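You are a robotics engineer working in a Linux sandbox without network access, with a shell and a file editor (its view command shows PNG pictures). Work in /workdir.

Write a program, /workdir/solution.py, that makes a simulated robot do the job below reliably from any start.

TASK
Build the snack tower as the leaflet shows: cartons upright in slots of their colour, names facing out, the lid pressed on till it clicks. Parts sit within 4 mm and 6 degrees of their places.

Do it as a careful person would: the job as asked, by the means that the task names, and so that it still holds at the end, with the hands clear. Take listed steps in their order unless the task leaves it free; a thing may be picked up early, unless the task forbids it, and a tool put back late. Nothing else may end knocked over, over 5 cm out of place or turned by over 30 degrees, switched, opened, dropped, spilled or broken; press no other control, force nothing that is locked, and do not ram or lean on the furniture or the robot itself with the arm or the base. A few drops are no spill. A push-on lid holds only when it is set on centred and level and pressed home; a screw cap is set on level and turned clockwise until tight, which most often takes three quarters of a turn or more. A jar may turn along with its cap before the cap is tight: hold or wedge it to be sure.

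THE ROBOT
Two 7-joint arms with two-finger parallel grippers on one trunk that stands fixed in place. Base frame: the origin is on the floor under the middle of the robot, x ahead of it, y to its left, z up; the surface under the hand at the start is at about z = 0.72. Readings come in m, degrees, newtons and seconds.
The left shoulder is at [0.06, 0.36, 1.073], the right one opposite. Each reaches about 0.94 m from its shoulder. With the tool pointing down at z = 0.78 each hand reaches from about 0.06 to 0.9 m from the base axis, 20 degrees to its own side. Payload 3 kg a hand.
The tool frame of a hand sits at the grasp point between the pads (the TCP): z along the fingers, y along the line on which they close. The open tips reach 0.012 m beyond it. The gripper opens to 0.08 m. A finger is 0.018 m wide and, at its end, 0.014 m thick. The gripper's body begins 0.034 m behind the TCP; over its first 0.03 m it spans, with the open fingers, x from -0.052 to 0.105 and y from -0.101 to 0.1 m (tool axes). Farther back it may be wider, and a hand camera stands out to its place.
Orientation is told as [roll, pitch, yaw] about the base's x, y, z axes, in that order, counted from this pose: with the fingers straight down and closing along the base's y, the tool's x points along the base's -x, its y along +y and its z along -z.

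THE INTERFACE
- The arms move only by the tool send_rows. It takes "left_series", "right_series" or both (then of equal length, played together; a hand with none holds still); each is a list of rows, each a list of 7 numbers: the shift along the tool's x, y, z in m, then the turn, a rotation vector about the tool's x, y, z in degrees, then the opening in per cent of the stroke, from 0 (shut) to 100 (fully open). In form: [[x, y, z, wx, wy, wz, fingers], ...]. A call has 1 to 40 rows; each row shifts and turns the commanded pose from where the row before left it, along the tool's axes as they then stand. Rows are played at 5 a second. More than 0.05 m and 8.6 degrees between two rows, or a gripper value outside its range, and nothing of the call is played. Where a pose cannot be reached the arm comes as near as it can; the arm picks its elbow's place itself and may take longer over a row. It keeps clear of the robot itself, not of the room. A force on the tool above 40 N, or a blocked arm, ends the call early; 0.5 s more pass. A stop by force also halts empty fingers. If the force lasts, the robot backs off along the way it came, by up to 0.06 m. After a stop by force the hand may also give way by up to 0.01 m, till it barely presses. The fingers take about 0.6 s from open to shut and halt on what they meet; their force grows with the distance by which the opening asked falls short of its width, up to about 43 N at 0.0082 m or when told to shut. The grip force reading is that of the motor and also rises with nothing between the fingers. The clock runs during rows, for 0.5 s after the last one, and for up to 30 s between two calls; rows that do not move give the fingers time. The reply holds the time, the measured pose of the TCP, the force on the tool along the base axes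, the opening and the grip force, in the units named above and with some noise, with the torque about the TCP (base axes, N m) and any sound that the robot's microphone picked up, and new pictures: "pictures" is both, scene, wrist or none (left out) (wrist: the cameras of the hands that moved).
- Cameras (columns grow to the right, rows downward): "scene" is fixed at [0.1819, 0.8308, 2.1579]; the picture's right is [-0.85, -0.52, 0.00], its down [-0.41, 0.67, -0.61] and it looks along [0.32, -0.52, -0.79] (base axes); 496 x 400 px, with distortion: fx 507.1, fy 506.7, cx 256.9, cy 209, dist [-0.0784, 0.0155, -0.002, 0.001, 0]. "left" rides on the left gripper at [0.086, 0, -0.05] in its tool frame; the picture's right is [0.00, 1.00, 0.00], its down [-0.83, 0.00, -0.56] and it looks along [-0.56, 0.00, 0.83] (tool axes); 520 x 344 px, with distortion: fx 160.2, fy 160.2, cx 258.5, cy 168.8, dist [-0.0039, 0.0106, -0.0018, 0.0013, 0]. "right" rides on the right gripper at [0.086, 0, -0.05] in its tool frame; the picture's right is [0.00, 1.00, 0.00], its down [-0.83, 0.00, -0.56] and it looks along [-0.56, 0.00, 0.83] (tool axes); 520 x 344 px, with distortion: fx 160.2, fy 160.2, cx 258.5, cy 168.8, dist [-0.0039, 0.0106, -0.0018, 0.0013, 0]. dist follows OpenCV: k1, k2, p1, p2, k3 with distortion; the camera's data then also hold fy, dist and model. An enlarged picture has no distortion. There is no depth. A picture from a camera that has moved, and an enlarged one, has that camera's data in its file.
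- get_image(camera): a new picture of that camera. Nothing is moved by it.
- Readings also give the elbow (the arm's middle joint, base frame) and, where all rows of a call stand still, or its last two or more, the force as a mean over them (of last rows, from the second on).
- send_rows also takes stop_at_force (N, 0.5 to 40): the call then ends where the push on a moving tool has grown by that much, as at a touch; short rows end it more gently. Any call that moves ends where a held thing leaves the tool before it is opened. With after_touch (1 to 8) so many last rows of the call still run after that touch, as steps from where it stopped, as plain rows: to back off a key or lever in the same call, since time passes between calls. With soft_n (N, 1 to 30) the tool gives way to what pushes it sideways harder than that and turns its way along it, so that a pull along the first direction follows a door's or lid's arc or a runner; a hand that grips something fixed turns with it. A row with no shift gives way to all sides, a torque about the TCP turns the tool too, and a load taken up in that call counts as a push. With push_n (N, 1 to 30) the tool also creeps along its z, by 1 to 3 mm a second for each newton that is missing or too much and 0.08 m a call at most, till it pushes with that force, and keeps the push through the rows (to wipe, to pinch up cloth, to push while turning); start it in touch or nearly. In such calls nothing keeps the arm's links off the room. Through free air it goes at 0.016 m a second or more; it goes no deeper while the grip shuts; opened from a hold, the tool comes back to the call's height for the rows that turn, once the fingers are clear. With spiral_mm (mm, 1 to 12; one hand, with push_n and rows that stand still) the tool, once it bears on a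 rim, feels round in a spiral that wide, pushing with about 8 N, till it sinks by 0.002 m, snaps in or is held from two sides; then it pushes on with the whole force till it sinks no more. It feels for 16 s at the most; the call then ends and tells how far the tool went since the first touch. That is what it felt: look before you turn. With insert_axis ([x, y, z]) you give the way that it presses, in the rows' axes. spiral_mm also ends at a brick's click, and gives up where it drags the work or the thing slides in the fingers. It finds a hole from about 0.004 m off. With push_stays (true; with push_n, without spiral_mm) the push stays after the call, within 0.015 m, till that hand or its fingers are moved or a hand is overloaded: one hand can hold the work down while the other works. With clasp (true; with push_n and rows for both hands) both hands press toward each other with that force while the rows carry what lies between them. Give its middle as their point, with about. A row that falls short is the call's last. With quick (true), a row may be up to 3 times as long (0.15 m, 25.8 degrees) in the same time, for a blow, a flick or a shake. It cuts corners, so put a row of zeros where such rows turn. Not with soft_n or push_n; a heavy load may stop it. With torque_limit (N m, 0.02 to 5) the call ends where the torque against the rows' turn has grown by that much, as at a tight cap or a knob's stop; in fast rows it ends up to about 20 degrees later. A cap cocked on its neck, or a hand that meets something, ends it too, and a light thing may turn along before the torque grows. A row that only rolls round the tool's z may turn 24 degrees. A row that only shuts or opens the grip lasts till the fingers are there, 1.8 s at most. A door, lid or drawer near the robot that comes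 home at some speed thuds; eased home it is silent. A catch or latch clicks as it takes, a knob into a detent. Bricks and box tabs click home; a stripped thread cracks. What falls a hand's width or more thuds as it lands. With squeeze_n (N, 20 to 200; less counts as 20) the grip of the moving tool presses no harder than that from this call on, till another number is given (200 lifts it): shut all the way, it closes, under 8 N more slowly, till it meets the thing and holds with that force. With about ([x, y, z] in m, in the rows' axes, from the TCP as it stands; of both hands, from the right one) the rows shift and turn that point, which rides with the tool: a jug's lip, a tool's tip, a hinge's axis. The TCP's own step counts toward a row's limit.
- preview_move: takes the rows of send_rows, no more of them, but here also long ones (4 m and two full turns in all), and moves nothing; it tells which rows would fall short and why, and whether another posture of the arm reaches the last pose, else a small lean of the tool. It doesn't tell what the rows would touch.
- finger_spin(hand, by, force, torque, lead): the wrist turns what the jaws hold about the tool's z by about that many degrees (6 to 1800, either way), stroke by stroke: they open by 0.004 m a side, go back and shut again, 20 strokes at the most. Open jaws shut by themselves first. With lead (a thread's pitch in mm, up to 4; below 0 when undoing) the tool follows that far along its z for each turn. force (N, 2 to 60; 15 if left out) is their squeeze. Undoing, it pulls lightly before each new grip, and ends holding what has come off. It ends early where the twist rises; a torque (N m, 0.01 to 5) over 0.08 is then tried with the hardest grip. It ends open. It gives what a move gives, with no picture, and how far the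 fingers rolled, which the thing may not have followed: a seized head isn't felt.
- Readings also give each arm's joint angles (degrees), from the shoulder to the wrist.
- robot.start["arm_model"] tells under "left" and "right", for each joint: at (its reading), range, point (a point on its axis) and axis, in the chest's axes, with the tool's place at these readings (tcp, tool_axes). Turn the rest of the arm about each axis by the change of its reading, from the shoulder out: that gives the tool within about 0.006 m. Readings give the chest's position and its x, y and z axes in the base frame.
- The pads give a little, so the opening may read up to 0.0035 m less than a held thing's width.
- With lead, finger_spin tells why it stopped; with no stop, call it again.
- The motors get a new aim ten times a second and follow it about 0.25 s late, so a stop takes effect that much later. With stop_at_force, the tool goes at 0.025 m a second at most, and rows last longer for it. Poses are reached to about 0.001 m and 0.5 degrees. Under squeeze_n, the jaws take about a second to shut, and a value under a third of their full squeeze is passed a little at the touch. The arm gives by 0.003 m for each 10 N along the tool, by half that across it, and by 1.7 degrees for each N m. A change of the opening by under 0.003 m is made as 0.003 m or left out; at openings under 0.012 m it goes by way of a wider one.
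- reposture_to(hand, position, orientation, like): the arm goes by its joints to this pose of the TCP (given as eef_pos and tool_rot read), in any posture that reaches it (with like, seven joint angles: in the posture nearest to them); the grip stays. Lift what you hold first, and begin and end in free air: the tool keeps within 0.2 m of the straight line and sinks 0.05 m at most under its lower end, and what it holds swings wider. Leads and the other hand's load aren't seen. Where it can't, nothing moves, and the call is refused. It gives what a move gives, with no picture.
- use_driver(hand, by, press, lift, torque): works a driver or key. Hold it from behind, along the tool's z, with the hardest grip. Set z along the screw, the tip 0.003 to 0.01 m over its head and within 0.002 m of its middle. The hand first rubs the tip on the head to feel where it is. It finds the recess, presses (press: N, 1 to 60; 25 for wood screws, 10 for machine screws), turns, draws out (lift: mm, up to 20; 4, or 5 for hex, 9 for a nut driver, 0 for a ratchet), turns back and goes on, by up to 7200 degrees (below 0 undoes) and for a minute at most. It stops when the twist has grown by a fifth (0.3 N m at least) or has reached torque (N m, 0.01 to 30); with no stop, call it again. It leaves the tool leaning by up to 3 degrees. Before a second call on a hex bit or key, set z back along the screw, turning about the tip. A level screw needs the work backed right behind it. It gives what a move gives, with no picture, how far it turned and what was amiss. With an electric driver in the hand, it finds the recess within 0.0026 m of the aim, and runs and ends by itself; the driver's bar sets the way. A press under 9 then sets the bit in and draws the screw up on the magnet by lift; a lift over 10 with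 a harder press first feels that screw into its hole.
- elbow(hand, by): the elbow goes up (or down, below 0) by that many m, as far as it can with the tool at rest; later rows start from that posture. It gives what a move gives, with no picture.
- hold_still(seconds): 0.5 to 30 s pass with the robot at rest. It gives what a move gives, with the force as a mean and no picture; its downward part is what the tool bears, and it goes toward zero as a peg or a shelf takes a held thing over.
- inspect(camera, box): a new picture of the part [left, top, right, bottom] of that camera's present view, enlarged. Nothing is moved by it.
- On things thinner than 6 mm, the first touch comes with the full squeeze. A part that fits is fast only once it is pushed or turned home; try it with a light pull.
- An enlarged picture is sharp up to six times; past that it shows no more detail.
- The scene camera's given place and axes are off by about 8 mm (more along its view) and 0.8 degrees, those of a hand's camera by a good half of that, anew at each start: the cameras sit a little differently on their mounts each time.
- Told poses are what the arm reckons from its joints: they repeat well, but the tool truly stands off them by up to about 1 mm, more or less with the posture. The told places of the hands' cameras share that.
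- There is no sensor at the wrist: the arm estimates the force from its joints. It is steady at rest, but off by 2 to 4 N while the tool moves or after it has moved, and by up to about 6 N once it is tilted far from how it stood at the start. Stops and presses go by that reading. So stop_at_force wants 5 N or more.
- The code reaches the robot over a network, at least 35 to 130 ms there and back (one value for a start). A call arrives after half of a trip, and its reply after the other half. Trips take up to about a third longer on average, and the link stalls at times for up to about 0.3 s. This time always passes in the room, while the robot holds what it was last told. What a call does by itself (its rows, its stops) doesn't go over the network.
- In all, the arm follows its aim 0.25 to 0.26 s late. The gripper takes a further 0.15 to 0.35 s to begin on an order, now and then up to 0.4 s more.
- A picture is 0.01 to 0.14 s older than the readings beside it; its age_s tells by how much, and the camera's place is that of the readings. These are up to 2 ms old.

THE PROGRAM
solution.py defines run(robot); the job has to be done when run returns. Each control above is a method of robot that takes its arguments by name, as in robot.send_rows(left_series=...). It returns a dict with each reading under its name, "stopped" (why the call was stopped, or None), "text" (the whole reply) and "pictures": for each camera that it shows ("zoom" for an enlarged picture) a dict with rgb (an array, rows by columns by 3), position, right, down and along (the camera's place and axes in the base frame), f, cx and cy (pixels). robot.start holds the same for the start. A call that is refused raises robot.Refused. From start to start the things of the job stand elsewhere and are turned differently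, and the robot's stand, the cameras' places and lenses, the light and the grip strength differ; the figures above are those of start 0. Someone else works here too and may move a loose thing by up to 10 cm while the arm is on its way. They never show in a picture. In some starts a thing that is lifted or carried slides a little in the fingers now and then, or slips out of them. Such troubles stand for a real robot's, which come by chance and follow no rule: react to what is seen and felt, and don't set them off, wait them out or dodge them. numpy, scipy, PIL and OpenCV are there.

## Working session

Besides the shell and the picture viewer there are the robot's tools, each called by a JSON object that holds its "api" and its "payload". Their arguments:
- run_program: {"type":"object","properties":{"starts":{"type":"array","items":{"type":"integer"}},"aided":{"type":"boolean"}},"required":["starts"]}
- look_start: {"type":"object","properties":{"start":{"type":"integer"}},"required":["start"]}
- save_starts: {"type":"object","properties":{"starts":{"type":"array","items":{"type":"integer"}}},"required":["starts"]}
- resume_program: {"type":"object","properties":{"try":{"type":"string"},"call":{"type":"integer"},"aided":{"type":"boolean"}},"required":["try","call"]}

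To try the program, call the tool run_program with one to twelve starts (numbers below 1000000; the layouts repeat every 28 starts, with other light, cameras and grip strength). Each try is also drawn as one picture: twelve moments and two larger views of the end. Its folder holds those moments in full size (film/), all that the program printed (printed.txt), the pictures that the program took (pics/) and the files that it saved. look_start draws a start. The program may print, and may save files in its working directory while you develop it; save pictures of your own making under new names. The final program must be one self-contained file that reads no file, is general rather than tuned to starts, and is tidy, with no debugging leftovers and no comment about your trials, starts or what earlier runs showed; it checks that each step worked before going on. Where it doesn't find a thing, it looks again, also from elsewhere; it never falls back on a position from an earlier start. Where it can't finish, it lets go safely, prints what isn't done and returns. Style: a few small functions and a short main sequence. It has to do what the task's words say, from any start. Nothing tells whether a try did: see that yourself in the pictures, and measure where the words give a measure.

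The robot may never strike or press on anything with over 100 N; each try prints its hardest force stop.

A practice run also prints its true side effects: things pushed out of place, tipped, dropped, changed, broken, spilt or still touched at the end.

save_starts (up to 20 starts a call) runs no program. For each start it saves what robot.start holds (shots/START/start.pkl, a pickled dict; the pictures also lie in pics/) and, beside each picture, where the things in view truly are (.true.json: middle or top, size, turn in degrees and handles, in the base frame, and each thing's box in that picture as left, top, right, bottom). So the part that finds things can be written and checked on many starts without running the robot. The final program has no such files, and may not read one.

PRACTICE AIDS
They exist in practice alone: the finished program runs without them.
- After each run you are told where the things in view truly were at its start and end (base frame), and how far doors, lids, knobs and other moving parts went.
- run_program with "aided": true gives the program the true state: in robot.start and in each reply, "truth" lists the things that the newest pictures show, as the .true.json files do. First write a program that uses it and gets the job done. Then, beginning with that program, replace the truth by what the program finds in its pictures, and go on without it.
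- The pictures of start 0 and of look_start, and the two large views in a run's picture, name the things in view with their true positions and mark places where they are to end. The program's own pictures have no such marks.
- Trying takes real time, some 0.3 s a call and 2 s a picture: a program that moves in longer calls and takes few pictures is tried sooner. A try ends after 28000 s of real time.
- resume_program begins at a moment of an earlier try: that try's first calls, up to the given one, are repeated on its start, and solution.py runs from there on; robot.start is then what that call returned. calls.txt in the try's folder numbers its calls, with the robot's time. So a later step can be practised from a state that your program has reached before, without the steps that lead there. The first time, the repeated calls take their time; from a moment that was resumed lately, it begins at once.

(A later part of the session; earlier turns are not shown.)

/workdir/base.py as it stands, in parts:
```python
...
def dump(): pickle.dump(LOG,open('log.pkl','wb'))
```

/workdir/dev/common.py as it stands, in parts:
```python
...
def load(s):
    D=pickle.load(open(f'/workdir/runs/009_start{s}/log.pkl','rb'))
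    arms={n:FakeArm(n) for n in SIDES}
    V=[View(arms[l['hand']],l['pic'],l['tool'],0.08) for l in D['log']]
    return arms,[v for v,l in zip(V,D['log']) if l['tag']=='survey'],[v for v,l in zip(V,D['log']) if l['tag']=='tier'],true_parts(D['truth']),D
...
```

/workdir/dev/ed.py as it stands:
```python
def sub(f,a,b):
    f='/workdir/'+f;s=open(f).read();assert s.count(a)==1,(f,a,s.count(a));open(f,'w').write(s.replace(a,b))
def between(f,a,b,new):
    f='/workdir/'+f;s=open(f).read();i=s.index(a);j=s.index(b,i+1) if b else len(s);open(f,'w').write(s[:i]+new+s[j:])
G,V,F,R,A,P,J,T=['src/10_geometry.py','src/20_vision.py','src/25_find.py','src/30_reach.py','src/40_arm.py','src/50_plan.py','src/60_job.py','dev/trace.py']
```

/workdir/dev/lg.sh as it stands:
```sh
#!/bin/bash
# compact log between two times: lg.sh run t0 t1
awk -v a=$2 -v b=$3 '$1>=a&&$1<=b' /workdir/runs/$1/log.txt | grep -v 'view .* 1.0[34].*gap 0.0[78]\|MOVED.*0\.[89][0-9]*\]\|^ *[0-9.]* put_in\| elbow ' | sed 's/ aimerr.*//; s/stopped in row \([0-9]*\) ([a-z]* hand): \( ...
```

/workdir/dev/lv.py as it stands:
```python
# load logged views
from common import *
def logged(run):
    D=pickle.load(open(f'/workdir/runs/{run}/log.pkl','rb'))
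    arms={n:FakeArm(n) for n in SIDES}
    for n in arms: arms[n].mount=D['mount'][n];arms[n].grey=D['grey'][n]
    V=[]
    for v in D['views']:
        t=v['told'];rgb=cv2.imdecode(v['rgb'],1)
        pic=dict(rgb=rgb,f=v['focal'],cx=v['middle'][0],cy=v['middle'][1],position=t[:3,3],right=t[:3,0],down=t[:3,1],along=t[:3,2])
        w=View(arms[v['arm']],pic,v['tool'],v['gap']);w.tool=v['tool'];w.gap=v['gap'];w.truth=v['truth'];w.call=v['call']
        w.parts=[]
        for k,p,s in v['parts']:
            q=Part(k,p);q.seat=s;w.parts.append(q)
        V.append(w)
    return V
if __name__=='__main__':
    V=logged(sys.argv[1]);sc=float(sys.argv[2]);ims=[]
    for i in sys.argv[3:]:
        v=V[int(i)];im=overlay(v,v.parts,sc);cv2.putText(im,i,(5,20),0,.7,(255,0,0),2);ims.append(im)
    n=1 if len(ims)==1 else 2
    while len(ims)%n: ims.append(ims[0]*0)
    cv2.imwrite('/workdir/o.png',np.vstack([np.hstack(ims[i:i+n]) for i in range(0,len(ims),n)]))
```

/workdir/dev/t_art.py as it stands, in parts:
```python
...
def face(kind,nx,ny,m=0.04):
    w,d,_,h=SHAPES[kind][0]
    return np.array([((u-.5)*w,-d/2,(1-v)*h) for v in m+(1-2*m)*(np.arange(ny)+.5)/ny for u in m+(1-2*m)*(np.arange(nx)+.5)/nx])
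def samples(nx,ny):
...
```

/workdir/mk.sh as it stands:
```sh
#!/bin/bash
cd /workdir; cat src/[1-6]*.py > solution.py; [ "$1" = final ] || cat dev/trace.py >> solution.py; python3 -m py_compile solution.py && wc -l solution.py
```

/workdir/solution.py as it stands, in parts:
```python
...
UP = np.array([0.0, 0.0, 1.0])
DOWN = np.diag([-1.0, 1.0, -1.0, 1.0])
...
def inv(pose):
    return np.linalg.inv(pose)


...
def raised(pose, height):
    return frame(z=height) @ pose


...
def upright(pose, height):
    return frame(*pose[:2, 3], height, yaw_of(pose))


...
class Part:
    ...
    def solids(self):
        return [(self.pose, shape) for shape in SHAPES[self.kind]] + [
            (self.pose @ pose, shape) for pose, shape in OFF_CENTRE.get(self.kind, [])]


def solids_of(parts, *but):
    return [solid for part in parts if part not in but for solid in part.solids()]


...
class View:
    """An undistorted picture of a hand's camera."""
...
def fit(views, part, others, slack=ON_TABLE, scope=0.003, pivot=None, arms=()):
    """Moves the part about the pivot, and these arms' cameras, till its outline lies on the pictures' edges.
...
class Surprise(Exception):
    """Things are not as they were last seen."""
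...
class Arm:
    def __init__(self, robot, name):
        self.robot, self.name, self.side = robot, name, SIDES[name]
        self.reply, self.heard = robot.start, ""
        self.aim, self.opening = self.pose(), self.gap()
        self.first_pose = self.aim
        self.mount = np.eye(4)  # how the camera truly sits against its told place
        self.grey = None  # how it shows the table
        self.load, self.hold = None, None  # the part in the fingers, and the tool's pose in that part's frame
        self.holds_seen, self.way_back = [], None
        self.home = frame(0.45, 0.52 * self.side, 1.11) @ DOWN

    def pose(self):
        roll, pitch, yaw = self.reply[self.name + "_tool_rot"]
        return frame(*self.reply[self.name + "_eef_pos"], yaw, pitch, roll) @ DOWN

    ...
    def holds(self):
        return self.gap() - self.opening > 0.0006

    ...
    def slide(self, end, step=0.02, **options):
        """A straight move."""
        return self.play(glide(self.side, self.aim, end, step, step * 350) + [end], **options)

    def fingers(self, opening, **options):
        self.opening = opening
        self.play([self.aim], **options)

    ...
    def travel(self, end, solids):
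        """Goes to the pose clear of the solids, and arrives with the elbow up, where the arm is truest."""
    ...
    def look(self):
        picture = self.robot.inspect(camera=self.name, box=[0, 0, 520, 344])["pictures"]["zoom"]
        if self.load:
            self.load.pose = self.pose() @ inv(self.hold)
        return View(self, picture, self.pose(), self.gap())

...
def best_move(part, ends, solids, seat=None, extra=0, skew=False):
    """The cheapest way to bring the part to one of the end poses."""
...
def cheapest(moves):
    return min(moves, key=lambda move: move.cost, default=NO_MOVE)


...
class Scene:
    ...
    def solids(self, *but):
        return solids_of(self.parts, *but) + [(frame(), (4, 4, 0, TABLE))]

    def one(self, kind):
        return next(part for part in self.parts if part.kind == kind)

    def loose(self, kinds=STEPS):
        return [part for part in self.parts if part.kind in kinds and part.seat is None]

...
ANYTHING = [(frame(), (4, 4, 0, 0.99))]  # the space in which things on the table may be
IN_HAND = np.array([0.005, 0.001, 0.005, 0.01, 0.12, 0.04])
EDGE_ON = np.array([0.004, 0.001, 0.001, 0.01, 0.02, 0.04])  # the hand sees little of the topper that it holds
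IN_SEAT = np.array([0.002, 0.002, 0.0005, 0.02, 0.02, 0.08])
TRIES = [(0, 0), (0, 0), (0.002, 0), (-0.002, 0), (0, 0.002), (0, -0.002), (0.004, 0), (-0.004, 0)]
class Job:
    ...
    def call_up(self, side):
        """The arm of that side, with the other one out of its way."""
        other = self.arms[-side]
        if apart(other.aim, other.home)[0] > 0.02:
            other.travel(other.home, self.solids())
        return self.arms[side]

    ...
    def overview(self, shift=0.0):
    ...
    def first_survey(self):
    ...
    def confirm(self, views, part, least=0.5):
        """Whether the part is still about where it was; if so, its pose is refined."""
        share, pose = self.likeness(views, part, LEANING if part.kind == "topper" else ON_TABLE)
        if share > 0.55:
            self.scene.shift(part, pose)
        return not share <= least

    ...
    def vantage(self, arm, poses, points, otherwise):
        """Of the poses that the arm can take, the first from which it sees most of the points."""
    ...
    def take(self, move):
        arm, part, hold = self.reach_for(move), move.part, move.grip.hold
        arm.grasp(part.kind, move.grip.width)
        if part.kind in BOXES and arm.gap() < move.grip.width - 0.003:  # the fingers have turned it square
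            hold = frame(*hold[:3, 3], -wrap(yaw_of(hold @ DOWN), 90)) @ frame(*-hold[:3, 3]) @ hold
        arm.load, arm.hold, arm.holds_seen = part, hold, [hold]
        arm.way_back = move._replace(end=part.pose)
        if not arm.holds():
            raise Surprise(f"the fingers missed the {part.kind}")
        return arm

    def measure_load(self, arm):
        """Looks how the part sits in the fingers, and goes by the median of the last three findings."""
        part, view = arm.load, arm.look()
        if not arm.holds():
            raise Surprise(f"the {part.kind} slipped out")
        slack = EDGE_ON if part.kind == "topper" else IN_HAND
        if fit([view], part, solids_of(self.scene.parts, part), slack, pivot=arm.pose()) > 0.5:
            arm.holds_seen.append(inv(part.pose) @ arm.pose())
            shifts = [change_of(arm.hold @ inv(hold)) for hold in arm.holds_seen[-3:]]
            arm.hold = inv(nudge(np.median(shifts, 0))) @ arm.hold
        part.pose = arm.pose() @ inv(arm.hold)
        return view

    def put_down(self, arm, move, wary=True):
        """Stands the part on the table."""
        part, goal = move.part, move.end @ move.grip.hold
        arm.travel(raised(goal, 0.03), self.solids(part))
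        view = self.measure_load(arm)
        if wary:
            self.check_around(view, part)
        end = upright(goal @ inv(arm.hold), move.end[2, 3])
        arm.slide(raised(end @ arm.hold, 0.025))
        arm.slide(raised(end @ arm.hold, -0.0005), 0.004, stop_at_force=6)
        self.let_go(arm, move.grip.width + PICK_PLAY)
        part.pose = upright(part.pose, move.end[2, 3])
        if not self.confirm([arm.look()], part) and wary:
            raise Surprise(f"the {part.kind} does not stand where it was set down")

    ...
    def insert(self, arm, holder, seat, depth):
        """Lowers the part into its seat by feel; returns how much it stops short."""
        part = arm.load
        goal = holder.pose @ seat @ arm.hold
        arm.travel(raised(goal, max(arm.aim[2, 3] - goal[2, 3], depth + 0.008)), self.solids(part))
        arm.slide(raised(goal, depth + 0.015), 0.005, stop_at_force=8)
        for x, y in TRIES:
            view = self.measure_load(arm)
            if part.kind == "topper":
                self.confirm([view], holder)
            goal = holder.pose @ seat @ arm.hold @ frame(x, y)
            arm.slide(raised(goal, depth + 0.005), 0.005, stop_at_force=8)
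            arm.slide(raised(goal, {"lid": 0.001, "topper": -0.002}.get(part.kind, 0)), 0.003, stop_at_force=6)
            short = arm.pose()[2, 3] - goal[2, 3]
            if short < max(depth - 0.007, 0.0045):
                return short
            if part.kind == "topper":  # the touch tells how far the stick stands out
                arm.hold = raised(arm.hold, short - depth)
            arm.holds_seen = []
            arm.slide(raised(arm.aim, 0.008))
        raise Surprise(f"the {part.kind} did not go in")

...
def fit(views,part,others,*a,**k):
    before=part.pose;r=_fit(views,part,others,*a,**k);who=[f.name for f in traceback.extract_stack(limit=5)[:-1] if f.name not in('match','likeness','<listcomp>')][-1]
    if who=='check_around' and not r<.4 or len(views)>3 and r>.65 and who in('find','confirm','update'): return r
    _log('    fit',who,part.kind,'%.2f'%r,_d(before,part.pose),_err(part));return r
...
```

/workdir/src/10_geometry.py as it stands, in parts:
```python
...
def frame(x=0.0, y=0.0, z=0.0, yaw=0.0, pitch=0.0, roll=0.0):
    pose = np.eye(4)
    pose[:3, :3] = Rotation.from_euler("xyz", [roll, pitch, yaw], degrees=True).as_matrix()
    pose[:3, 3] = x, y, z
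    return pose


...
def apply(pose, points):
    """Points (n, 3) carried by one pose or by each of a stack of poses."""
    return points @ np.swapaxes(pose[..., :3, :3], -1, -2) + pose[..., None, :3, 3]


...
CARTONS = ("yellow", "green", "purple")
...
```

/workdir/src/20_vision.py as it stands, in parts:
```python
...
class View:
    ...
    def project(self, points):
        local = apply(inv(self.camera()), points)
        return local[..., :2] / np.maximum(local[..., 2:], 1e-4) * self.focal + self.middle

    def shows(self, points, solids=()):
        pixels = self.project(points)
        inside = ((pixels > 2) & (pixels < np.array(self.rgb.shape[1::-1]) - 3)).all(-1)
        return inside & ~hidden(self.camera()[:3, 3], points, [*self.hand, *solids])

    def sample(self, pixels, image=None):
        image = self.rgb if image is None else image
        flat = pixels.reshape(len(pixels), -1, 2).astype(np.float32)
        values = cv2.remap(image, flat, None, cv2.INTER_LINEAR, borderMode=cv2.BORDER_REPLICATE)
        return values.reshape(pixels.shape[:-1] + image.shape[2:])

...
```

View /workdir/o.png

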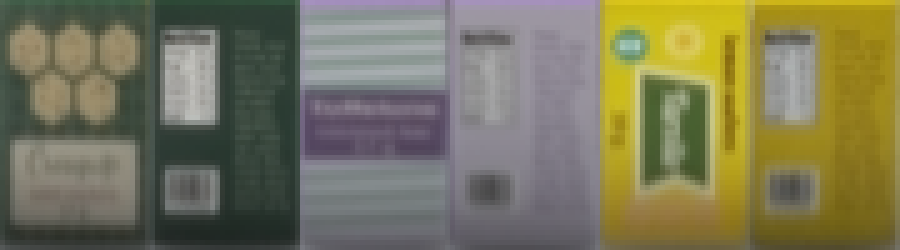

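```bash
cd /workdir/dev; cat > t_art2.py <<'EOF'
from t_art import *
import os
if not os.path.exists('faces.pkl'):
    D=[]
    for r,n,v,p,P,S in samples(1,1):
        for b in (0,1):
            X=apply(P@frame(yaw=180*b),face(p.kind,24,48,0.03))
            if v.shows(X[::7],S).all():
                U=v.project(X);area=cv2.contourArea(cv2.convexHull(np.float32(U)))
                hgt=np.linalg.norm(U[0]-U[-24])
                if area>150: D.append((p.kind,b,area,hgt,np.log(v.sample(U)/v.arm.grey*100+15).reshape(48,24,3),r,n))
    pickle.dump(D,open('faces.pkl','wb'))
D=pickle.load(open('faces.pkl','rb'))
def prep(a,nx,ny,w):
    a=cv2.resize(np.float32(a@w),(nx,ny),interpolation=cv2.INTER_AREA)
    t=np.linspace(-1,1,ny)[:,None]*np.ones(nx);a=a-a.mean();a=a-t*(a*t).sum()/(t*t).sum()
    return a/np.linalg.norm(a)
if __name__=='__main__':
  for kind in CARTONS:
    for nx,ny in((6,12),(4,24),(6,24)):
      for w in ([1,0,0],[0,0,1],[1,1,1],[0,1,0]):
        w=np.array(w,float);S=[d for d in D if d[0]==kind]
        T=[np.mean([prep(d[4],nx,ny,w) for d in S if d[1]==b and d[2]>900],0) for b in(0,1)];T=[t/np.linalg.norm(t) for t in T]
        M=[]
        for d in S:
            a=prep(d[4],nx,ny,w);b=d[1];c=lambda t:(a*t).sum()
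            M.append((d[2],d[3],c(T[b])-max(c(T[1-b]),c(T[1-b][::-1,::-1])),c(T[b])-c(T[b][::-1,::-1])))
        M=np.array(M);o=''
        for lo,hi in((150,400),(400,1000),(1000,1e9)):
            m=M[(M[:,0]>lo)&(M[:,0]<=hi)];o+=' | n%d fb %.2f/%.2f ud %.2f/%.2f'%(len(m),m[:,2].min(),np.percentile(m[:,2],10),m[:,3].min(),np.percentile(m[:,3],10))
        print(kind,nx,ny,w.astype(int),o)
EOF
OMP_NUM_THREADS=1 python3 t_art2.py
```

```text
Traceback (most recent call last):
  File "/workdir/dev/t_art2.py", line 23, in <module>
    T=[np.mean([prep(d[4],nx,ny,w) for d in S if d[1]==b and d[2]>900],0) for b in(0,1)];T=[t/np.linalg.norm(t) for t in T]
                                                             ~^^^
IndexError: tuple index out of range
```

```bash
cd /workdir/dev; sed -i 's/for d in S if d\[1\]==b and d\[2\]>900/for e in S if e[1]==b and e[2]>900/; s/np.mean(\[prep(d\[4\]/np.mean([prep(e[4]/' t_art2.py; OMP_NUM_THREADS=1 python3 t_art2.py 2>&1 | tail -40; python3 -c "
import pickle;D=pickle.load(open('faces.pkl','rb'));print(len(D),[len(d) for d in D[:2]])"
```

```text
Traceback (most recent call last):
  File "/workdir/dev/t_art2.py", line 23, in <module>
    T=[np.mean([prep(e[4],nx,ny,w) for e in S if e[1]==b and e[2]>900],0) for b in(0,1)];T=[t/np.linalg.norm(t) for t in T]
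                                                             ~^^^
IndexError: tuple index out of rangeTraceback (most recent call last):
  File "<string>", line 2, in <module>
    import pickle;D=pickle.load(open('faces.pkl','rb'));print(len(D),[len(d) for d in D[:2]])
                                                                                      ~^^^^
KeyError: slice(None, 2, None)
```

```bash
cd /workdir/dev; sed -i 's/faces.pkl/faces2.pkl/g' t_art2.py; OMP_NUM_THREADS=1 python3 t_art2.py 2>&1 | tail -40
```

```text
yellow 6 12 [1 0 0]  | n21 fb 0.19/0.41 ud 0.07/0.19 | n38 fb 0.19/1.00 ud 0.16/0.25 | n38 fb 0.38/0.92 ud -0.01/0.26
yellow 6 12 [0 0 1]  | n21 fb -0.43/-0.22 ud -0.42/-0.07 | n38 fb -0.24/0.12 ud -0.16/0.08 | n38 fb 0.22/0.39 ud 0.08/0.31
yellow 6 12 [1 1 1]  | n21 fb -0.34/0.12 ud -0.62/-0.08 | n38 fb -0.08/0.32 ud -0.06/0.12 | n38 fb 0.00/0.34 ud -0.00/0.32
yellow 6 12 [0 1 0]  | n21 fb 0.17/0.41 ud -0.05/0.19 | n38 fb -0.03/0.79 ud 0.17/0.29 | n38 fb 0.21/0.68 ud -0.03/0.33
yellow 4 24 [1 0 0]  | n21 fb 0.16/0.41 ud 0.08/0.17 | n38 fb 0.15/1.03 ud 0.16/0.18 | n38 fb 0.33/0.98 ud -0.05/0.16
yellow 4 24 [0 0 1]  | n21 fb -0.46/-0.21 ud -0.49/-0.07 | n38 fb -0.36/0.10 ud -0.14/0.23 | n38 fb 0.13/0.36 ud 0.16/0.50
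yellow 4 24 [1 1 1]  | n21 fb -0.31/0.18 ud -0.70/-0.15 | n38 fb 0.23/0.28 ud -0.11/0.20 | n38 fb 0.17/0.40 ud 0.02/0.32
yellow 4 24 [0 1 0]  | n21 fb 0.16/0.30 ud -0.08/0.17 | n38 fb -0.15/0.84 ud 0.12/0.20 | n38 fb 0.44/0.76 ud 0.17/0.20
yellow 6 24 [1 0 0]  | n21 fb 0.20/0.40 ud 0.08/0.19 | n38 fb 0.20/0.96 ud 0.16/0.24 | n38 fb 0.36/0.92 ud -0.01/0.24
yellow 6 24 [0 0 1]  | n21 fb -0.41/-0.21 ud -0.41/-0.05 | n38 fb -0.17/0.12 ud -0.13/0.15 | n38 fb 0.23/0.41 ud 0.13/0.35
yellow 6 24 [1 1 1]  | n21 fb -0.33/0.12 ud -0.61/-0.08 | n38 fb 0.04/0.31 ud -0.05/0.17 | n38 fb 0.07/0.37 ud 0.00/0.34
yellow 6 24 [0 1 0]  | n21 fb 0.17/0.40 ud -0.03/0.18 | n38 fb -0.01/0.74 ud 0.18/0.28 | n38 fb 0.26/0.69 ud -0.03/0.31
green 6 12 [1 0 0]  | n53 fb 0.04/0.18 ud -0.02/0.16 | n63 fb -0.13/0.36 ud 0.09/0.21 | n82 fb -0.07/0.34 ud -0.14/0.20
green 6 12 [0 0 1]  | n53 fb -0.06/0.11 ud -0.13/0.22 | n63 fb -0.14/0.27 ud 0.13/0.38 | n82 fb -0.22/0.30 ud -0.17/0.37
green 6 12 [1 1 1]  | n53 fb 0.01/0.16 ud -0.07/0.20 | n63 fb -0.15/0.32 ud 0.11/0.26 | n82 fb -0.15/0.30 ud -0.19/0.25
green 6 12 [0 1 0]  | n53 fb 0.05/0.22 ud -0.05/0.23 | n63 fb -0.13/0.32 ud 0.12/0.26 | n82 fb -0.16/0.30 ud -0.16/0.25
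green 4 24 [1 0 0]  | n53 fb -0.02/0.18 ud -0.01/0.17 | n63 fb -0.12/0.37 ud 0.10/0.22 | n82 fb -0.08/0.32 ud -0.15/0.22
green 4 24 [0 0 1]  | n53 fb -0.11/0.11 ud -0.13/0.24 | n63 fb -0.14/0.30 ud 0.14/0.39 | n82 fb -0.26/0.30 ud -0.17/0.38
green 4 24 [1 1 1]  | n53 fb -0.04/0.15 ud -0.07/0.23 | n63 fb -0.14/0.33 ud 0.13/0.27 | n82 fb -0.16/0.32 ud -0.19/0.28
green 4 24 [0 1 0]  | n53 fb -0.00/0.21 ud -0.05/0.24 | n63 fb -0.12/0.33 ud 0.15/0.28 | n82 fb -0.17/0.31 ud -0.15/0.26
green 6 24 [1 0 0]  | n53 fb 0.03/0.17 ud -0.02/0.16 | n63 fb -0.12/0.35 ud 0.09/0.21 | n82 fb -0.08/0.32 ud -0.13/0.20
green 6 24 [0 0 1]  | n53 fb -0.06/0.12 ud -0.13/0.21 | n63 fb -0.14/0.28 ud 0.12/0.35 | n82 fb -0.25/0.30 ud -0.16/0.36
green 6 24 [1 1 1]  | n53 fb 0.01/0.15 ud -0.07/0.20 | n63 fb -0.14/0.32 ud 0.11/0.26 | n82 fb -0.16/0.32 ud -0.18/0.25
green 6 24 [0 1 0]  | n53 fb 0.04/0.22 ud -0.06/0.22 | n63 fb -0.12/0.32 ud 0.13/0.26 | n82 fb -0.17/0.32 ud -0.14/0.25
purple 6 12 [1 0 0]  | n146 fb -0.16/0.56 ud -0.20/-0.01 | n128 fb -0.19/0.75 ud -0.06/0.01 | n122 fb -0.50/1.15 ud -0.05/0.04
purple 6 12 [0 0 1]  | n146 fb -0.23/0.56 ud -0.46/-0.01 | n128 fb -0.21/0.66 ud -0.19/0.02 | n122 fb -0.61/1.11 ud -0.05/0.02
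purple 6 12 [1 1 1]  | n146 fb -0.14/0.58 ud -0.20/0.00 | n128 fb -0.20/0.76 ud -0.07/0.02 | n122 fb -0.49/1.17 ud -0.04/0.03
purple 6 12 [0 1 0]  | n146 fb -0.04/0.60 ud -0.06/0.01 | n128 fb -0.18/0.85 ud -0.03/0.01 | n122 fb -0.31/1.22 ud -0.02/0.01
purple 4 24 [1 0 0]  | n146 fb -0.14/0.57 ud -0.22/-0.01 | n128 fb -0.25/0.73 ud -0.26/-0.00 | n122 fb -0.53/1.06 ud -0.19/0.13
purple 4 24 [0 0 1]  | n146 fb -0.31/0.57 ud -0.48/-0.01 | n128 fb -0.27/0.67 ud -0.26/0.01 | n122 fb -0.63/1.01 ud -0.20/0.11
purple 4 24 [1 1 1]  | n146 fb -0.13/0.60 ud -0.23/0.00 | n128 fb -0.26/0.75 ud -0.18/0.00 | n122 fb -0.52/1.10 ud -0.13/0.09
purple 4 24 [0 1 0]  | n146 fb -0.04/0.63 ud -0.09/0.01 | n128 fb -0.24/0.86 ud -0.09/0.02 | n122 fb -0.33/1.14 ud -0.07/0.06
purple 6 24 [1 0 0]  | n146 fb -0.16/0.53 ud -0.19/-0.00 | n128 fb -0.20/0.72 ud -0.25/0.02 | n122 fb -0.45/1.03 ud -0.19/0.14
purple 6 24 [0 0 1]  | n146 fb -0.21/0.54 ud -0.43/-0.01 | n128 fb -0.22/0.65 ud -0.26/0.03 | n122 fb -0.54/0.96 ud -0.20/0.11
purple 6 24 [1 1 1]  | n146 fb -0.14/0.56 ud -0.19/0.00 | n128 fb -0.21/0.73 ud -0.18/0.02 | n122 fb -0.44/1.08 ud -0.12/0.10
purple 6 24 [0 1 0]  | n146 fb -0.03/0.58 ud -0.06/0.01 | n128 fb -0.19/0.83 ud -0.09/0.03 | n122 fb -0.28/1.11 ud -0.07/0.06
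```

```bash
cd /workdir/dev; cat > t_art3.py <<'EOF'
from t_art2 import *
def prep(a,nx,ny,w):
    a=cv2.resize(np.float32(a@w),(nx,ny),interpolation=cv2.INTER_AREA)
    t=np.linspace(-1,1,ny)[:,None]*np.ones(nx);B=np.c_[np.ones(nx*ny),t.ravel(),t.ravel()**2]
    a=a.ravel()-B@np.linalg.lstsq(B,a.ravel(),rcond=None)[0]
    return (a/np.linalg.norm(a)).reshape(ny,nx)
def margins(kind,nx,ny,w,lo=400):
    S=[d for d in D if d[0]==kind and d[2]>lo];A=[prep(d[4],nx,ny,w) for d in S]
    T=[np.mean([a for a,e in zip(A,S) if e[1]==b and e[2]>900],0) for b in(0,1)];T=[t/np.linalg.norm(t) for t in T]
    M=[]
    for a,d in zip(A,S):
        b=d[1];c=lambda t:(a*t).sum()
        M.append((c(T[b])-max(c(T[1-b]),c(T[1-b][::-1,::-1])),c(T[b])-c(T[b][::-1,::-1]),b,c(T[b])))
    return np.array(M),S
if __name__=='__main__':
  ims=[]
  for kind in CARTONS:
    nx,ny=(6,12) if kind!='purple' else (4,32)
    W=[np.array(w,float) for w in product((-2,-1,0,1,2),repeat=3) if w>(0,0,0) and np.gcd.reduce(w)==1]
    sc=[]
    for w in W:
        M,S=margins(kind,nx,ny,w);sc.append([np.percentile(M[M[:,2]==b,j],15) for j in(0,1) for b in(0,1)])
    sc=np.array(sc)
    for i in np.argsort(-sc.min(1))[:4]: print(kind,W[i],sc[i].round(2))
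    M,S=margins(kind,nx,ny,W[np.argmax(sc.min(1))]);row=[]
    for i in np.argsort(M[:,:2].min(1))[:10]:
        im=cv2.resize(np.clip((np.exp(S[i][4])-15)*1.7,0,255)[...,::-1].astype(np.uint8),(96,160));cv2.putText(im,'%d %.2f'%(S[i][1],M[i,:2].min()),(0,12),0,.45,(0,0,255),1);row.append(im)
    ims.append(np.hstack(row))
  cv2.imwrite('/workdir/o.png',np.vstack(ims))
EOF
OMP_NUM_THREADS=1 python3 t_art3.py
```

```text
yellow [ 1. -2.  0.] [0.46 0.57 0.41 0.94]
yellow [ 1. -1.  0.] [0.75 0.76 0.38 1.53]
yellow [0. 1. 0.] [0.79 0.75 0.33 0.6 ]
yellow [ 2. -2. -1.] [0.35 0.62 0.31 1.37]
green [ 2. -1. -1.] [0.43 0.44 0.43 1.07]
green [0. 1. 1.] [0.35 0.59 0.36 1.14]
green [ 1. -1.  2.] [0.34 0.58 0.34 1.17]
green [ 2. -2. -1.] [0.34 0.65 1.02 0.96]
purple [ 0.  1. -2.] [0.26 0.78 0.15 0.82]
purple [ 1. -1.  1.] [0.33 0.77 0.13 0.71]
purple [ 1.  1. -2.] [0.37 0.31 0.12 1.09]
purple [ 2. -1.  0.] [0.38 0.71 0.1  0.56]
```

View /workdir/o.png

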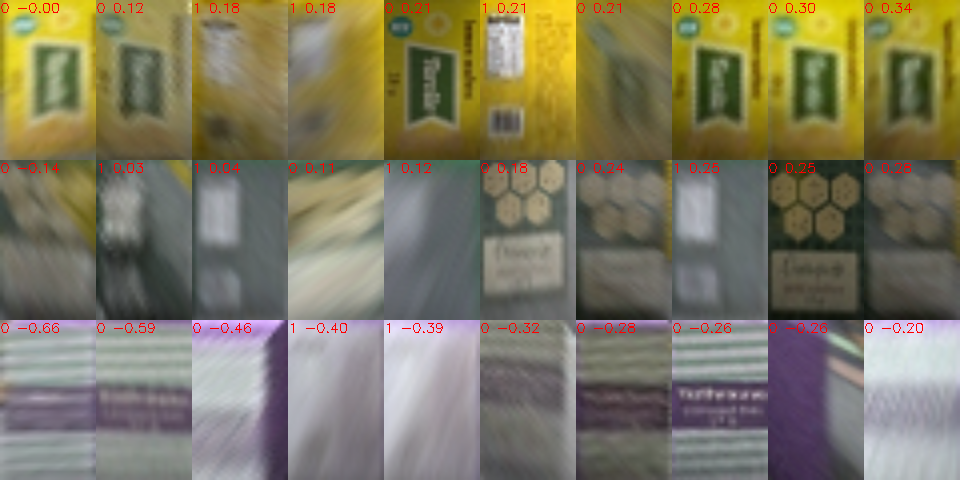

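```bash
cd /workdir && cat > /tmp/e5.py <<'EOF'
exec(open('/workdir/dev/ed.py').read())
sub(J,'''IN_HAND = np.array([0.005, 0.001, 0.005, 0.01, 0.12, 0.04])
EDGE_ON = np.array([0.004, 0.001, 0.001, 0.01, 0.02, 0.04])  # the hand sees little of the topper that it holds
''','''IN_HAND = np.array([0.002, 0.001, 0.004, 0.01, 0.06, 0.03])
SUNK = np.array([0.0003, 0.001, 0.005, 0.01, 0.005, 0.03])  # a flat part shows either that it sank in the fingers
SWUNG = np.array([0.002, 0.001, 0.0005, 0.01, 0.04, 0.03])  # or, once a touch has told its height, that it swung
''')
between(J,'    def measure_load(','    def put_down(','''    def measure_load(self, arm, slack=SUNK):
        """Looks how the part sits in the fingers."""
        part, view = arm.load, arm.look()
        if not arm.holds():
            raise Surprise(f"the {part.kind} slipped out")
        slack = slack if part.kind in (*CARTONS, "topper") else IN_HAND
        if fit([view], part, solids_of(self.scene.parts, part), slack, 0.005, upright(arm.pose() @ DOWN, arm.pose()[2, 3]),
               give=0.001 * (part.kind in CARTONS)) > 0.55:
            arm.hold = inv(part.pose) @ arm.pose()
        part.pose = arm.pose() @ inv(arm.hold)
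        return view

''')
sub(J,"arm.load, arm.hold, arm.holds_seen = part, hold, [hold]\n        arm.way_back = move._replace(end=part.pose)","arm.load, arm.hold, arm.way_back = part, hold, move._replace(end=part.pose)")
sub(A,"        self.holds_seen, self.way_back = [], None\n","        self.way_back = None  # the move that would return it\n")
between(J,"        for x, y in TRIES:","        raise Surprise(f\"the {part.kind} did not go in","""        for attempt, (x, y) in enumerate(TRIES):
            view = self.measure_load(arm, SWUNG if attempt else SUNK)
            if part.kind == "topper":
                self.confirm([view], holder)
            goal = holder.pose @ seat @ frame(x, y) @ arm.hold
            arm.slide(raised(goal, depth + 0.005), 0.005, stop_at_force=8)
            arm.slide(raised(goal, {"lid": 0.001, "topper": -0.002}.get(part.kind, 0)), 0.003, stop_at_force=6)
            short = arm.pose()[2, 3] - goal[2, 3]
            if short < max(depth - 0.005, 0.0045):
                return short
            arm.hold = raised(arm.hold, short - depth + 0.0005)
            arm.slide(raised(arm.aim, 0.008))
""")
EOF
python3 /tmp/e5.py; cat > dev/drop_test.py <<'EOF'
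def _run(robot):
    job=Job(robot);job.first_survey();sc=job.scene;rng=np.random.default_rng(int(sc.one('lid').pose[0,3]*1e4))
    for kind,sign in(('purple',1),('purple',-1),('yellow',rng.choice([-1,1])),('green',rng.choice([-1,1])),('column',1),('topper',1)):
        ms=[best_move(p,[raised(p.pose,.08)],sc.solids(p)) for p in sc.loose([kind])]
        m=cheapest(ms)
        if m.cost==np.inf: continue
        try:
            arm=job.take(m);arm.slide(raised(arm.aim,.09 if kind!='topper' else .05))
            P=m.part.pose;Q=raised(P,.09 if kind!='topper' else .05)@frame(z=.07)@frame(roll=22*sign)@frame(z=-.07)
            arm.slide(Q@arm.hold);arm.load=None;arm.fingers(.06);arm.slide(raised(arm.aim,.05))
        except Surprise as e:
            print(e)
            for a in job.arms.values(): a.load=None
        sc.parts.remove(m.part)
    job.overview()
    truth={}
    for v in _V[-8:]:
        for t in v['truth']:
            if t['name'].split()[0] in _KIND and (t.get('tilt') or 0)>5: truth[t['name'],tuple(t['centre'])]=t
    for t in truth.values():
        print(t['name'],t['centre'],t['yaw'],t['tilt'],t['size'])
        side=1 if t['centre'][1]>-.05 else -1;arm=job.call_up(side)
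        poses=[frame(*t['centre'][:2],z,yaw)@frame(x=out,pitch=-pitch)@DOWN for z in(.84,.88,.93) for pitch,out in((30,.03),(0,-.02)) for yaw in (0,60,-60,120,-120,180)]
        arm.travel(job.vantage(arm,poses,np.array([t['centre']])+.01*UP,arm.aim),job.solids());v=arm.look()
        u=v.project(np.array([t['centre']]))[0]
        p=robot.inspect(camera=arm.name,box=[int(x) for x in np.clip([u[0]-90,u[1]-60,u[0]+90,u[1]+60],0,[520,344,520,344])])['pictures']['zoom']
        _V.append(dict(_V[-1],rgb=p['rgb'],told=View(arm,p,arm.pose(),.08).told,focal=p['f'],middle=np.array([p['cx'],p['cy']])))
EOF
./mk.sh; cat dev/drop_test.py >> solution.py
```

```text
1359 solution.py
```

{"api": "run_program", "payload": {"starts": [0,3,10,12], "aided": true}}

```text
start 0: the program ran to its end; ended at 292 s after 135 calls; force stops 0; side effects: none; picture: runs/022_start0/film.png
truly, at the start (base frame, m): large round tier middle [0.796, -0.07, 0.731], turned -90.0 degrees; yellow wafer carton middle [0.611, -0.099, 0.764], turned -27.0 degrees; green cracker carton middle [0.803, 0.101, 0.764], turned 75.0 degrees; yellow wafer carton middle [0.573, 0.053, 0.764], turned 17.0 degrees; green cracker carton middle [0.697, 0.152, 0.764], turned -85.0 degrees; yellow wafer carton middle [0.58, 0.126, 0.764], turned 138.0 degrees; green cracker carton middle [0.889, 0.108, 0.764], turned 76.0 degrees; gold square column middle [0.624, -0.012, 0.771], turned 75.0 degrees; small round tier middle [0.835, -0.293, 0.762], turned -76.0 degrees; purple sweet carton middle [0.598, 0.221, 0.755], turned 129.0 degrees; purple sweet carton middle [0.614, -0.374, 0.755], turned -19.0 degrees; purple sweet carton middle [0.57, -0.237, 0.755], turned -124.0 degrees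; purple sweet carton middle [0.724, -0.35, 0.755], turned 150.0 degrees; pink thank-you topper middle [0.676, -0.345, 0.78], turned -90.0 degrees; round lid with gold knob middle [0.684, -0.234, 0.738], turned -94.0 degrees; banknote on a skewer middle [0.652, -0.5, 0.849], turned -90.0 degrees
truly, at the end (base frame, m): large round tier middle [0.797, -0.07, 0.731], turned -90.0 degrees; yellow wafer carton middle [0.611, -0.099, 0.764], turned -27.0 degrees; green cracker carton middle [0.803, 0.101, 0.764], turned 75.0 degrees; yellow wafer carton middle [0.573, 0.053, 0.764], turned 17.0 degrees; green cracker carton middle [0.65, 0.144, 0.753], turned -97.0 degrees; yellow wafer carton middle [0.566, 0.111, 0.764], turned 138.0 degrees; green cracker carton middle [0.889, 0.108, 0.764], turned 76.0 degrees; gold square column middle [0.667, 0.007, 0.738], turned 153.0 degrees; small round tier middle [0.835, -0.293, 0.762], turned -76.0 degrees; purple sweet carton middle [0.624, 0.174, 0.739], turned -171.0 degrees; purple sweet carton middle [0.614, -0.374, 0.755], turned -19.0 degrees; purple sweet carton middle [0.585, -0.246, 0.755], turned -124.0 degrees; purple sweet carton middle [0.724, -0.35, 0.755], turned 150.0 degrees; pink thank-you topper middle [0.698, -0.346, 0.791], turned -92.0 degrees; round lid with gold knob middle [0.684, -0.234, 0.738], turned -94.0 degrees; banknote on a skewer middle [0.772, -0.5, 0.849], turned -90.0 degrees
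green cracker carton [0.65, 0.144, 0.753] -97.0 53 [0.052, 0.02, 0.088]
gold square column [0.667, 0.007, 0.738] 153.0 90 [0.036, 0.036, 0.103]
purple sweet carton [0.624, 0.174, 0.739] -171.0 90 [0.038, 0.016, 0.07]
pink thank-you topper [0.698, -0.346, 0.791] -92.0 90 [0.062, 0.005, 0.109]
real 267s cpu 15s views 37

start 3: the program ran to its end; ended at 307 s after 146 calls; force stops 0; side effects: none; picture: runs/022_start3/film.png
truly, at the start (base frame, m): large round tier middle [0.755, -0.103, 0.731], turned -3.0 degrees; yellow wafer carton middle [0.577, 0.124, 0.764], turned -70.0 degrees; green cracker carton middle [0.649, 0.103, 0.764], turned 68.0 degrees; yellow wafer carton middle [0.802, 0.049, 0.764], turned -63.0 degrees; green cracker carton middle [0.583, 0.05, 0.764], turned 101.0 degrees; yellow wafer carton middle [0.599, -0.109, 0.764], turned 38.0 degrees; green cracker carton middle [0.894, 0.102, 0.764], turned 62.0 degrees; gold square column middle [0.609, -0.19, 0.771], turned -107.0 degrees; small round tier middle [0.79, -0.41, 0.762], turned 165.0 degrees; purple sweet carton middle [0.807, -0.241, 0.755], turned -22.0 degrees; purple sweet carton middle [0.741, -0.253, 0.755], turned -25.0 degrees; purple sweet carton middle [0.669, -0.428, 0.755], turned -46.0 degrees; purple sweet carton middle [0.809, -0.298, 0.755], turned -166.0 degrees; pink thank-you topper middle [0.626, -0.395, 0.78], turned -90.0 degrees; round lid with gold knob middle [0.607, -0.288, 0.738], turned -90.0 degrees; banknote on a skewer middle [0.542, -0.595, 0.849], turned -90.0 degrees
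truly, at the end (base frame, m): large round tier middle [0.755, -0.103, 0.731], turned -3.0 degrees; yellow wafer carton middle [0.577, 0.124, 0.764], turned -70.0 degrees; green cracker carton middle [0.665, 0.053, 0.73], turned 24.0 degrees; yellow wafer carton middle [0.802, 0.049, 0.764], turned -63.0 degrees; green cracker carton middle [0.583, 0.05, 0.764], turned 101.0 degrees; yellow wafer carton middle [0.647, -0.156, 0.73], turned 48.0 degrees; green cracker carton middle [0.894, 0.102, 0.764], turned 62.0 degrees; gold square column middle [0.525, -0.164, 0.738], turned -93.0 degrees; small round tier middle [0.79, -0.41, 0.762], turned 165.0 degrees; purple sweet carton middle [0.854, -0.265, 0.739], turned -155.0 degrees; purple sweet carton middle [0.751, -0.243, 0.728], turned -17.0 degrees; purple sweet carton middle [0.669, -0.428, 0.755], turned -46.0 degrees; purple sweet carton middle [0.809, -0.298, 0.755], turned -166.0 degrees; pink thank-you topper middle [0.599, -0.397, 0.749], turned -89.0 degrees; round lid with gold knob middle [0.607, -0.288, 0.738], turned -90.0 degrees; banknote on a skewer middle [0.602, -0.55, 0.849], turned -90.0 degrees
green cracker carton [0.665, 0.053, 0.73] 24.0 90 [0.052, 0.02, 0.088]
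yellow wafer carton [0.647, -0.156, 0.73] 48.0 90 [0.052, 0.02, 0.088]
gold square column [0.525, -0.164, 0.738] -93.0 90 [0.036, 0.036, 0.103]
purple sweet carton [0.854, -0.265, 0.739] -155.0 90 [0.038, 0.016, 0.07]
purple sweet carton [0.751, -0.243, 0.728] -17.0 90 [0.038, 0.016, 0.07]
pink thank-you topper [0.599, -0.397, 0.749] -89.0 90 [0.062, 0.005, 0.109]
real 277s cpu 15s views 41

start 10: the program ran to its end; ended at 238 s after 141 calls; force stops 0; side effects: none; picture: runs/022_start10/film.png
truly, at the start (base frame, m): large round tier middle [0.752, -0.079, 0.731], turned -9.0 degrees; yellow wafer carton middle [0.587, 0.007, 0.764], turned 144.0 degrees; green cracker carton middle [0.722, 0.179, 0.764], turned -90.0 degrees; yellow wafer carton middle [0.791, 0.112, 0.764], turned -163.0 degrees; green cracker carton middle [0.516, -0.212, 0.764], turned -112.0 degrees; yellow wafer carton middle [0.58, 0.139, 0.764], turned -52.0 degrees; green cracker carton middle [0.529, -0.124, 0.764], turned 140.0 degrees; gold square column middle [0.52, -0.018, 0.771], turned 146.0 degrees; small round tier middle [0.773, -0.368, 0.762], turned -16.0 degrees; purple sweet carton middle [0.603, -0.145, 0.755], turned -1.0 degrees; purple sweet carton middle [0.598, -0.087, 0.755], turned 157.0 degrees; purple sweet carton middle [0.507, -0.292, 0.755], turned -131.0 degrees; purple sweet carton middle [0.533, -0.395, 0.755], turned -10.0 degrees; pink thank-you topper middle [0.626, -0.395, 0.78], turned -90.0 degrees; round lid with gold knob middle [0.622, -0.263, 0.738], turned -89.0 degrees; banknote on a skewer middle [0.602, -0.55, 0.849], turned -90.0 degrees
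truly, at the end (base frame, m): large round tier middle [0.752, -0.079, 0.731], turned -9.0 degrees; yellow wafer carton middle [0.587, 0.007, 0.764], turned 144.0 degrees; green cracker carton middle [0.722, 0.179, 0.764], turned -90.0 degrees; yellow wafer carton middle [0.791, 0.112, 0.764], turned -163.0 degrees; green cracker carton middle [0.516, -0.212, 0.764], turned -112.0 degrees; yellow wafer carton middle [0.632, 0.129, 0.73], turned -97.0 degrees; green cracker carton middle [0.529, -0.124, 0.764], turned 140.0 degrees; gold square column middle [0.52, -0.018, 0.771], turned 146.0 degrees; small round tier middle [0.773, -0.368, 0.762], turned -16.0 degrees; purple sweet carton middle [0.603, -0.145, 0.755], turned -1.0 degrees; purple sweet carton middle [0.604, -0.071, 0.755], turned 157.0 degrees; purple sweet carton middle [0.499, -0.286, 0.755], turned -131.0 degrees; purple sweet carton middle [0.533, -0.395, 0.755], turned -10.0 degrees; pink thank-you topper middle [0.626, -0.395, 0.78], turned -90.0 degrees; round lid with gold knob middle [0.622, -0.263, 0.738], turned -89.0 degrees; snack tower leaflet middle [0.985, -0.128, 0.853], turned -87.0 degrees
the fingers missed the green
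the fingers missed the column
the fingers missed the topper
yellow wafer carton [0.632, 0.129, 0.73] -97.0 90 [0.052, 0.02, 0.088]
real 221s cpu 14s views 31

start 12: the program ran to its end; ended at 287 s after 135 calls; force stops 0; side effects: none; picture: runs/022_start12/film.png
truly, at the start (base frame, m): large round tier middle [0.732, 0.009, 0.731], turned -84.0 degrees; yellow wafer carton middle [0.514, 0.011, 0.764], turned 71.0 degrees; green cracker carton middle [0.56, 0.01, 0.764], turned 91.0 degrees; yellow wafer carton middle [0.494, -0.166, 0.764], turned 175.0 degrees; green cracker carton middle [0.78, 0.216, 0.764], turned 78.0 degrees; yellow wafer carton middle [0.549, 0.121, 0.764], turned 159.0 degrees; green cracker carton middle [0.663, 0.181, 0.764], turned 172.0 degrees; gold square column middle [0.763, 0.15, 0.771], turned -9.0 degrees; small round tier middle [0.782, -0.328, 0.762], turned 102.0 degrees; purple sweet carton middle [0.524, -0.079, 0.755], turned 52.0 degrees; purple sweet carton middle [0.584, 0.213, 0.755], turned -81.0 degrees; purple sweet carton middle [0.785, -0.212, 0.755], turned 39.0 degrees; purple sweet carton middle [0.522, -0.234, 0.755], turned -160.0 degrees; pink thank-you topper middle [0.626, -0.296, 0.78], turned -90.0 degrees; round lid with gold knob middle [0.62, -0.168, 0.738], turned -83.0 degrees; banknote on a skewer middle [0.602, -0.45, 0.849], turned -90.0 degrees
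truly, at the end (base frame, m): large round tier middle [0.732, 0.009, 0.731], turned -84.0 degrees; yellow wafer carton middle [0.514, 0.011, 0.764], turned 71.0 degrees; green cracker carton middle [0.56, 0.01, 0.764], turned 91.0 degrees; yellow wafer carton middle [0.487, -0.234, 0.739], turned -178.0 degrees; green cracker carton middle [0.715, 0.239, 0.739], turned 71.0 degrees; yellow wafer carton middle [0.549, 0.121, 0.764], turned 159.0 degrees; green cracker carton middle [0.663, 0.181, 0.764], turned 172.0 degrees; gold square column middle [0.704, 0.076, 0.76], turned 49.0 degrees; small round tier middle [0.782, -0.328, 0.762], turned 102.0 degrees; purple sweet carton middle [0.524, -0.079, 0.755], turned 52.0 degrees; purple sweet carton middle [0.647, 0.222, 0.728], turned -81.0 degrees; purple sweet carton middle [0.773, -0.195, 0.728], turned 43.0 degrees; purple sweet carton middle [0.54, -0.273, 0.728], turned -154.0 degrees; pink thank-you topper middle [0.626, -0.294, 0.78], turned -89.0 degrees; round lid with gold knob middle [0.62, -0.168, 0.738], turned -83.0 degrees; banknote on a skewer middle [0.602, -0.45, 0.849], turned -90.0 degrees
a purple is not where it was
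yellow wafer carton [0.487, -0.234, 0.739] -178.0 90 [0.052, 0.02, 0.088]
green cracker carton [0.715, 0.239, 0.739] 71.0 81 [0.052, 0.02, 0.088]
gold square column [0.704, 0.076, 0.76] 49.0 90 [0.036, 0.036, 0.103]
purple sweet carton [0.647, 0.222, 0.728] -81.0 90 [0.038, 0.016, 0.07]
purple sweet carton [0.773, -0.195, 0.728] 43.0 90 [0.038, 0.016, 0.07]
purple sweet carton [0.54, -0.273, 0.728] -154.0 90 [0.038, 0.016, 0.07]
real 253s cpu 15s views 41
```

```bash
cd /workdir; dev/lg.sh 022_start10 60 190 | cut -c1-150 | tail -32; cd dev; cat > sheet.py <<'EOF'
from lv import *
# sheet.py w cols run:view ...
w,n=int(sys.argv[1]),int(sys.argv[2]);C={};ims=[]
for a in sys.argv[3:]:
    r,i=a.split(':');V=C.get(r) or C.setdefault(r,logged(r));im=cv2.resize(V[int(i)].rgb[...,::-1].astype(np.uint8),(w,w*2//3),interpolation=cv2.INTER_AREA)
    cv2.putText(im,r[9:]+':'+i,(5,15),0,.5,(255,0,0),2);ims.append(im)
while len(ims)%n: ims.append(ims[0]*0)
cv2.imwrite('/workdir/o.png',np.vstack([np.hstack(ims[i:i+n]) for i in range(0,len(ims),n)]))
EOF
python3 sheet.py 300 4 022_start0:{30,32,34,36} 022_start3:{30,32,34,36,38,40} 022_start12:{30,32,34,36,38,40}
```

```text
68 v11 c27 e32 71 v12 c29 e17 75 v13 c31 e7  first_survey large tier 0.86 [0.3 -0.0 0.0 | 0.0 0.0 0.0] ERR [10. 11.7 0. ] yaw 120
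 take purple cost 0.2 side 1 tilt 10 w16 (0.5067 -0.2925 0.7200 y50.7 t0.0) -> None (0.5067 -0.2925 0.8000 y50.7 t0.0) call
86 v14 c33 e53  confirm purple 0.98 [-1.6 0.2 0.0 | 0.0 0.0 -1.4] ERR [-1.5 -1.7 0. ] yaw -180
 MOVED call 39 purple sweet carton [0.499, -0.286, 0.755] -131.0
 !call 39 left None heard: thud F [-0.1, 0.2, 0.5] [0.504, -0.2923, 0.8691] gap 0.06
 take purple cost 0.2 side 1 tilt 10 w16 (0.5975 -0.0877 0.7200 y157.1 t0.0) -> None (0.5975 -0.0877 0.8000 y157.1 t0.0) ca
103 v15 c44 e48  confirm purple 1.00 [1.6 -0.8 0.0 | 0.0 0.0 -0.7] ERR [-1.6 0.7 0. ] yaw -1
 MOVED call 50 purple sweet carton [0.604, -0.073, 0.755] 157.0 tilt 2
 !call 50 left None heard: thud F [-1.1, -0.6, 0.2] [0.5974, -0.0827, 0.8704] gap 0.0596
 take yellow cost 0.0 side -1 tilt 0 w52 (0.5798 0.1387 0.7200 y-51.0 t0.0) -> None (0.5798 0.1387 0.8000 y-51.0 t0.0) cal
130 v16 c54 e35  confirm yellow 0.61 [1.1 -1.0 0.0 | 0.0 0.0 -0.9] ERR [-0.3 -1.8 0. ] yaw 0
 MOVED call 60 yellow wafer carton [0.632, 0.129, 0.73] -97.0 tilt 90
 !call 60 right None heard: thud F [-1.9, -0.8, -0.4] [0.5814, 0.1387, 0.885] gap 0.06
 take green cost 0.0 side 1 tilt 0 w20 (0.5151 -0.2126 0.7200 y-112.0 t0.0) -> None (0.5151 -0.2126 0.8000 y-112.0 t0.0) c
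154 v17 c68 e5  confirm green 0.96 [-0.3 -1.8 0.0 | 0.0 0.0 1.6] ERR [-2.5 0.3 0. ] yaw 2
 RAISED Surprise the fingers missed the green
 take column cost 0.2 side -1 tilt 10 w36 (0.5199 -0.0181 0.7200 y55.8 t0.0) -> None (0.5199 -0.0181 0.8000 y55.8 t0.0) ca
169 v18 c80 e22  confirm column 0.90 [-0.0 -0.6 0.0 | 0.0 0.0 4.1] ERR [ 0.4 -0.5 0.5] yaw -86
 RAISED Surprise the fingers missed the column
 take topper cost 0.5 side -1 tilt 0 w2 (0.6257 -0.3963 0.7260 y89.1 t0.7) -> None (0.6257 -0.3963 0.8060 y89.1 t0.7) call
176 v19 c88 e35 179 v20 c92 e37  confirm topper 0.79 [-1.7 -0.8 0.0 | -0.2 -0.1 -1.1] ERR [ 0.7 -3.5 0.5] yaw 178 tilt 1
 RAISED Surprise the fingers missed the topper
```

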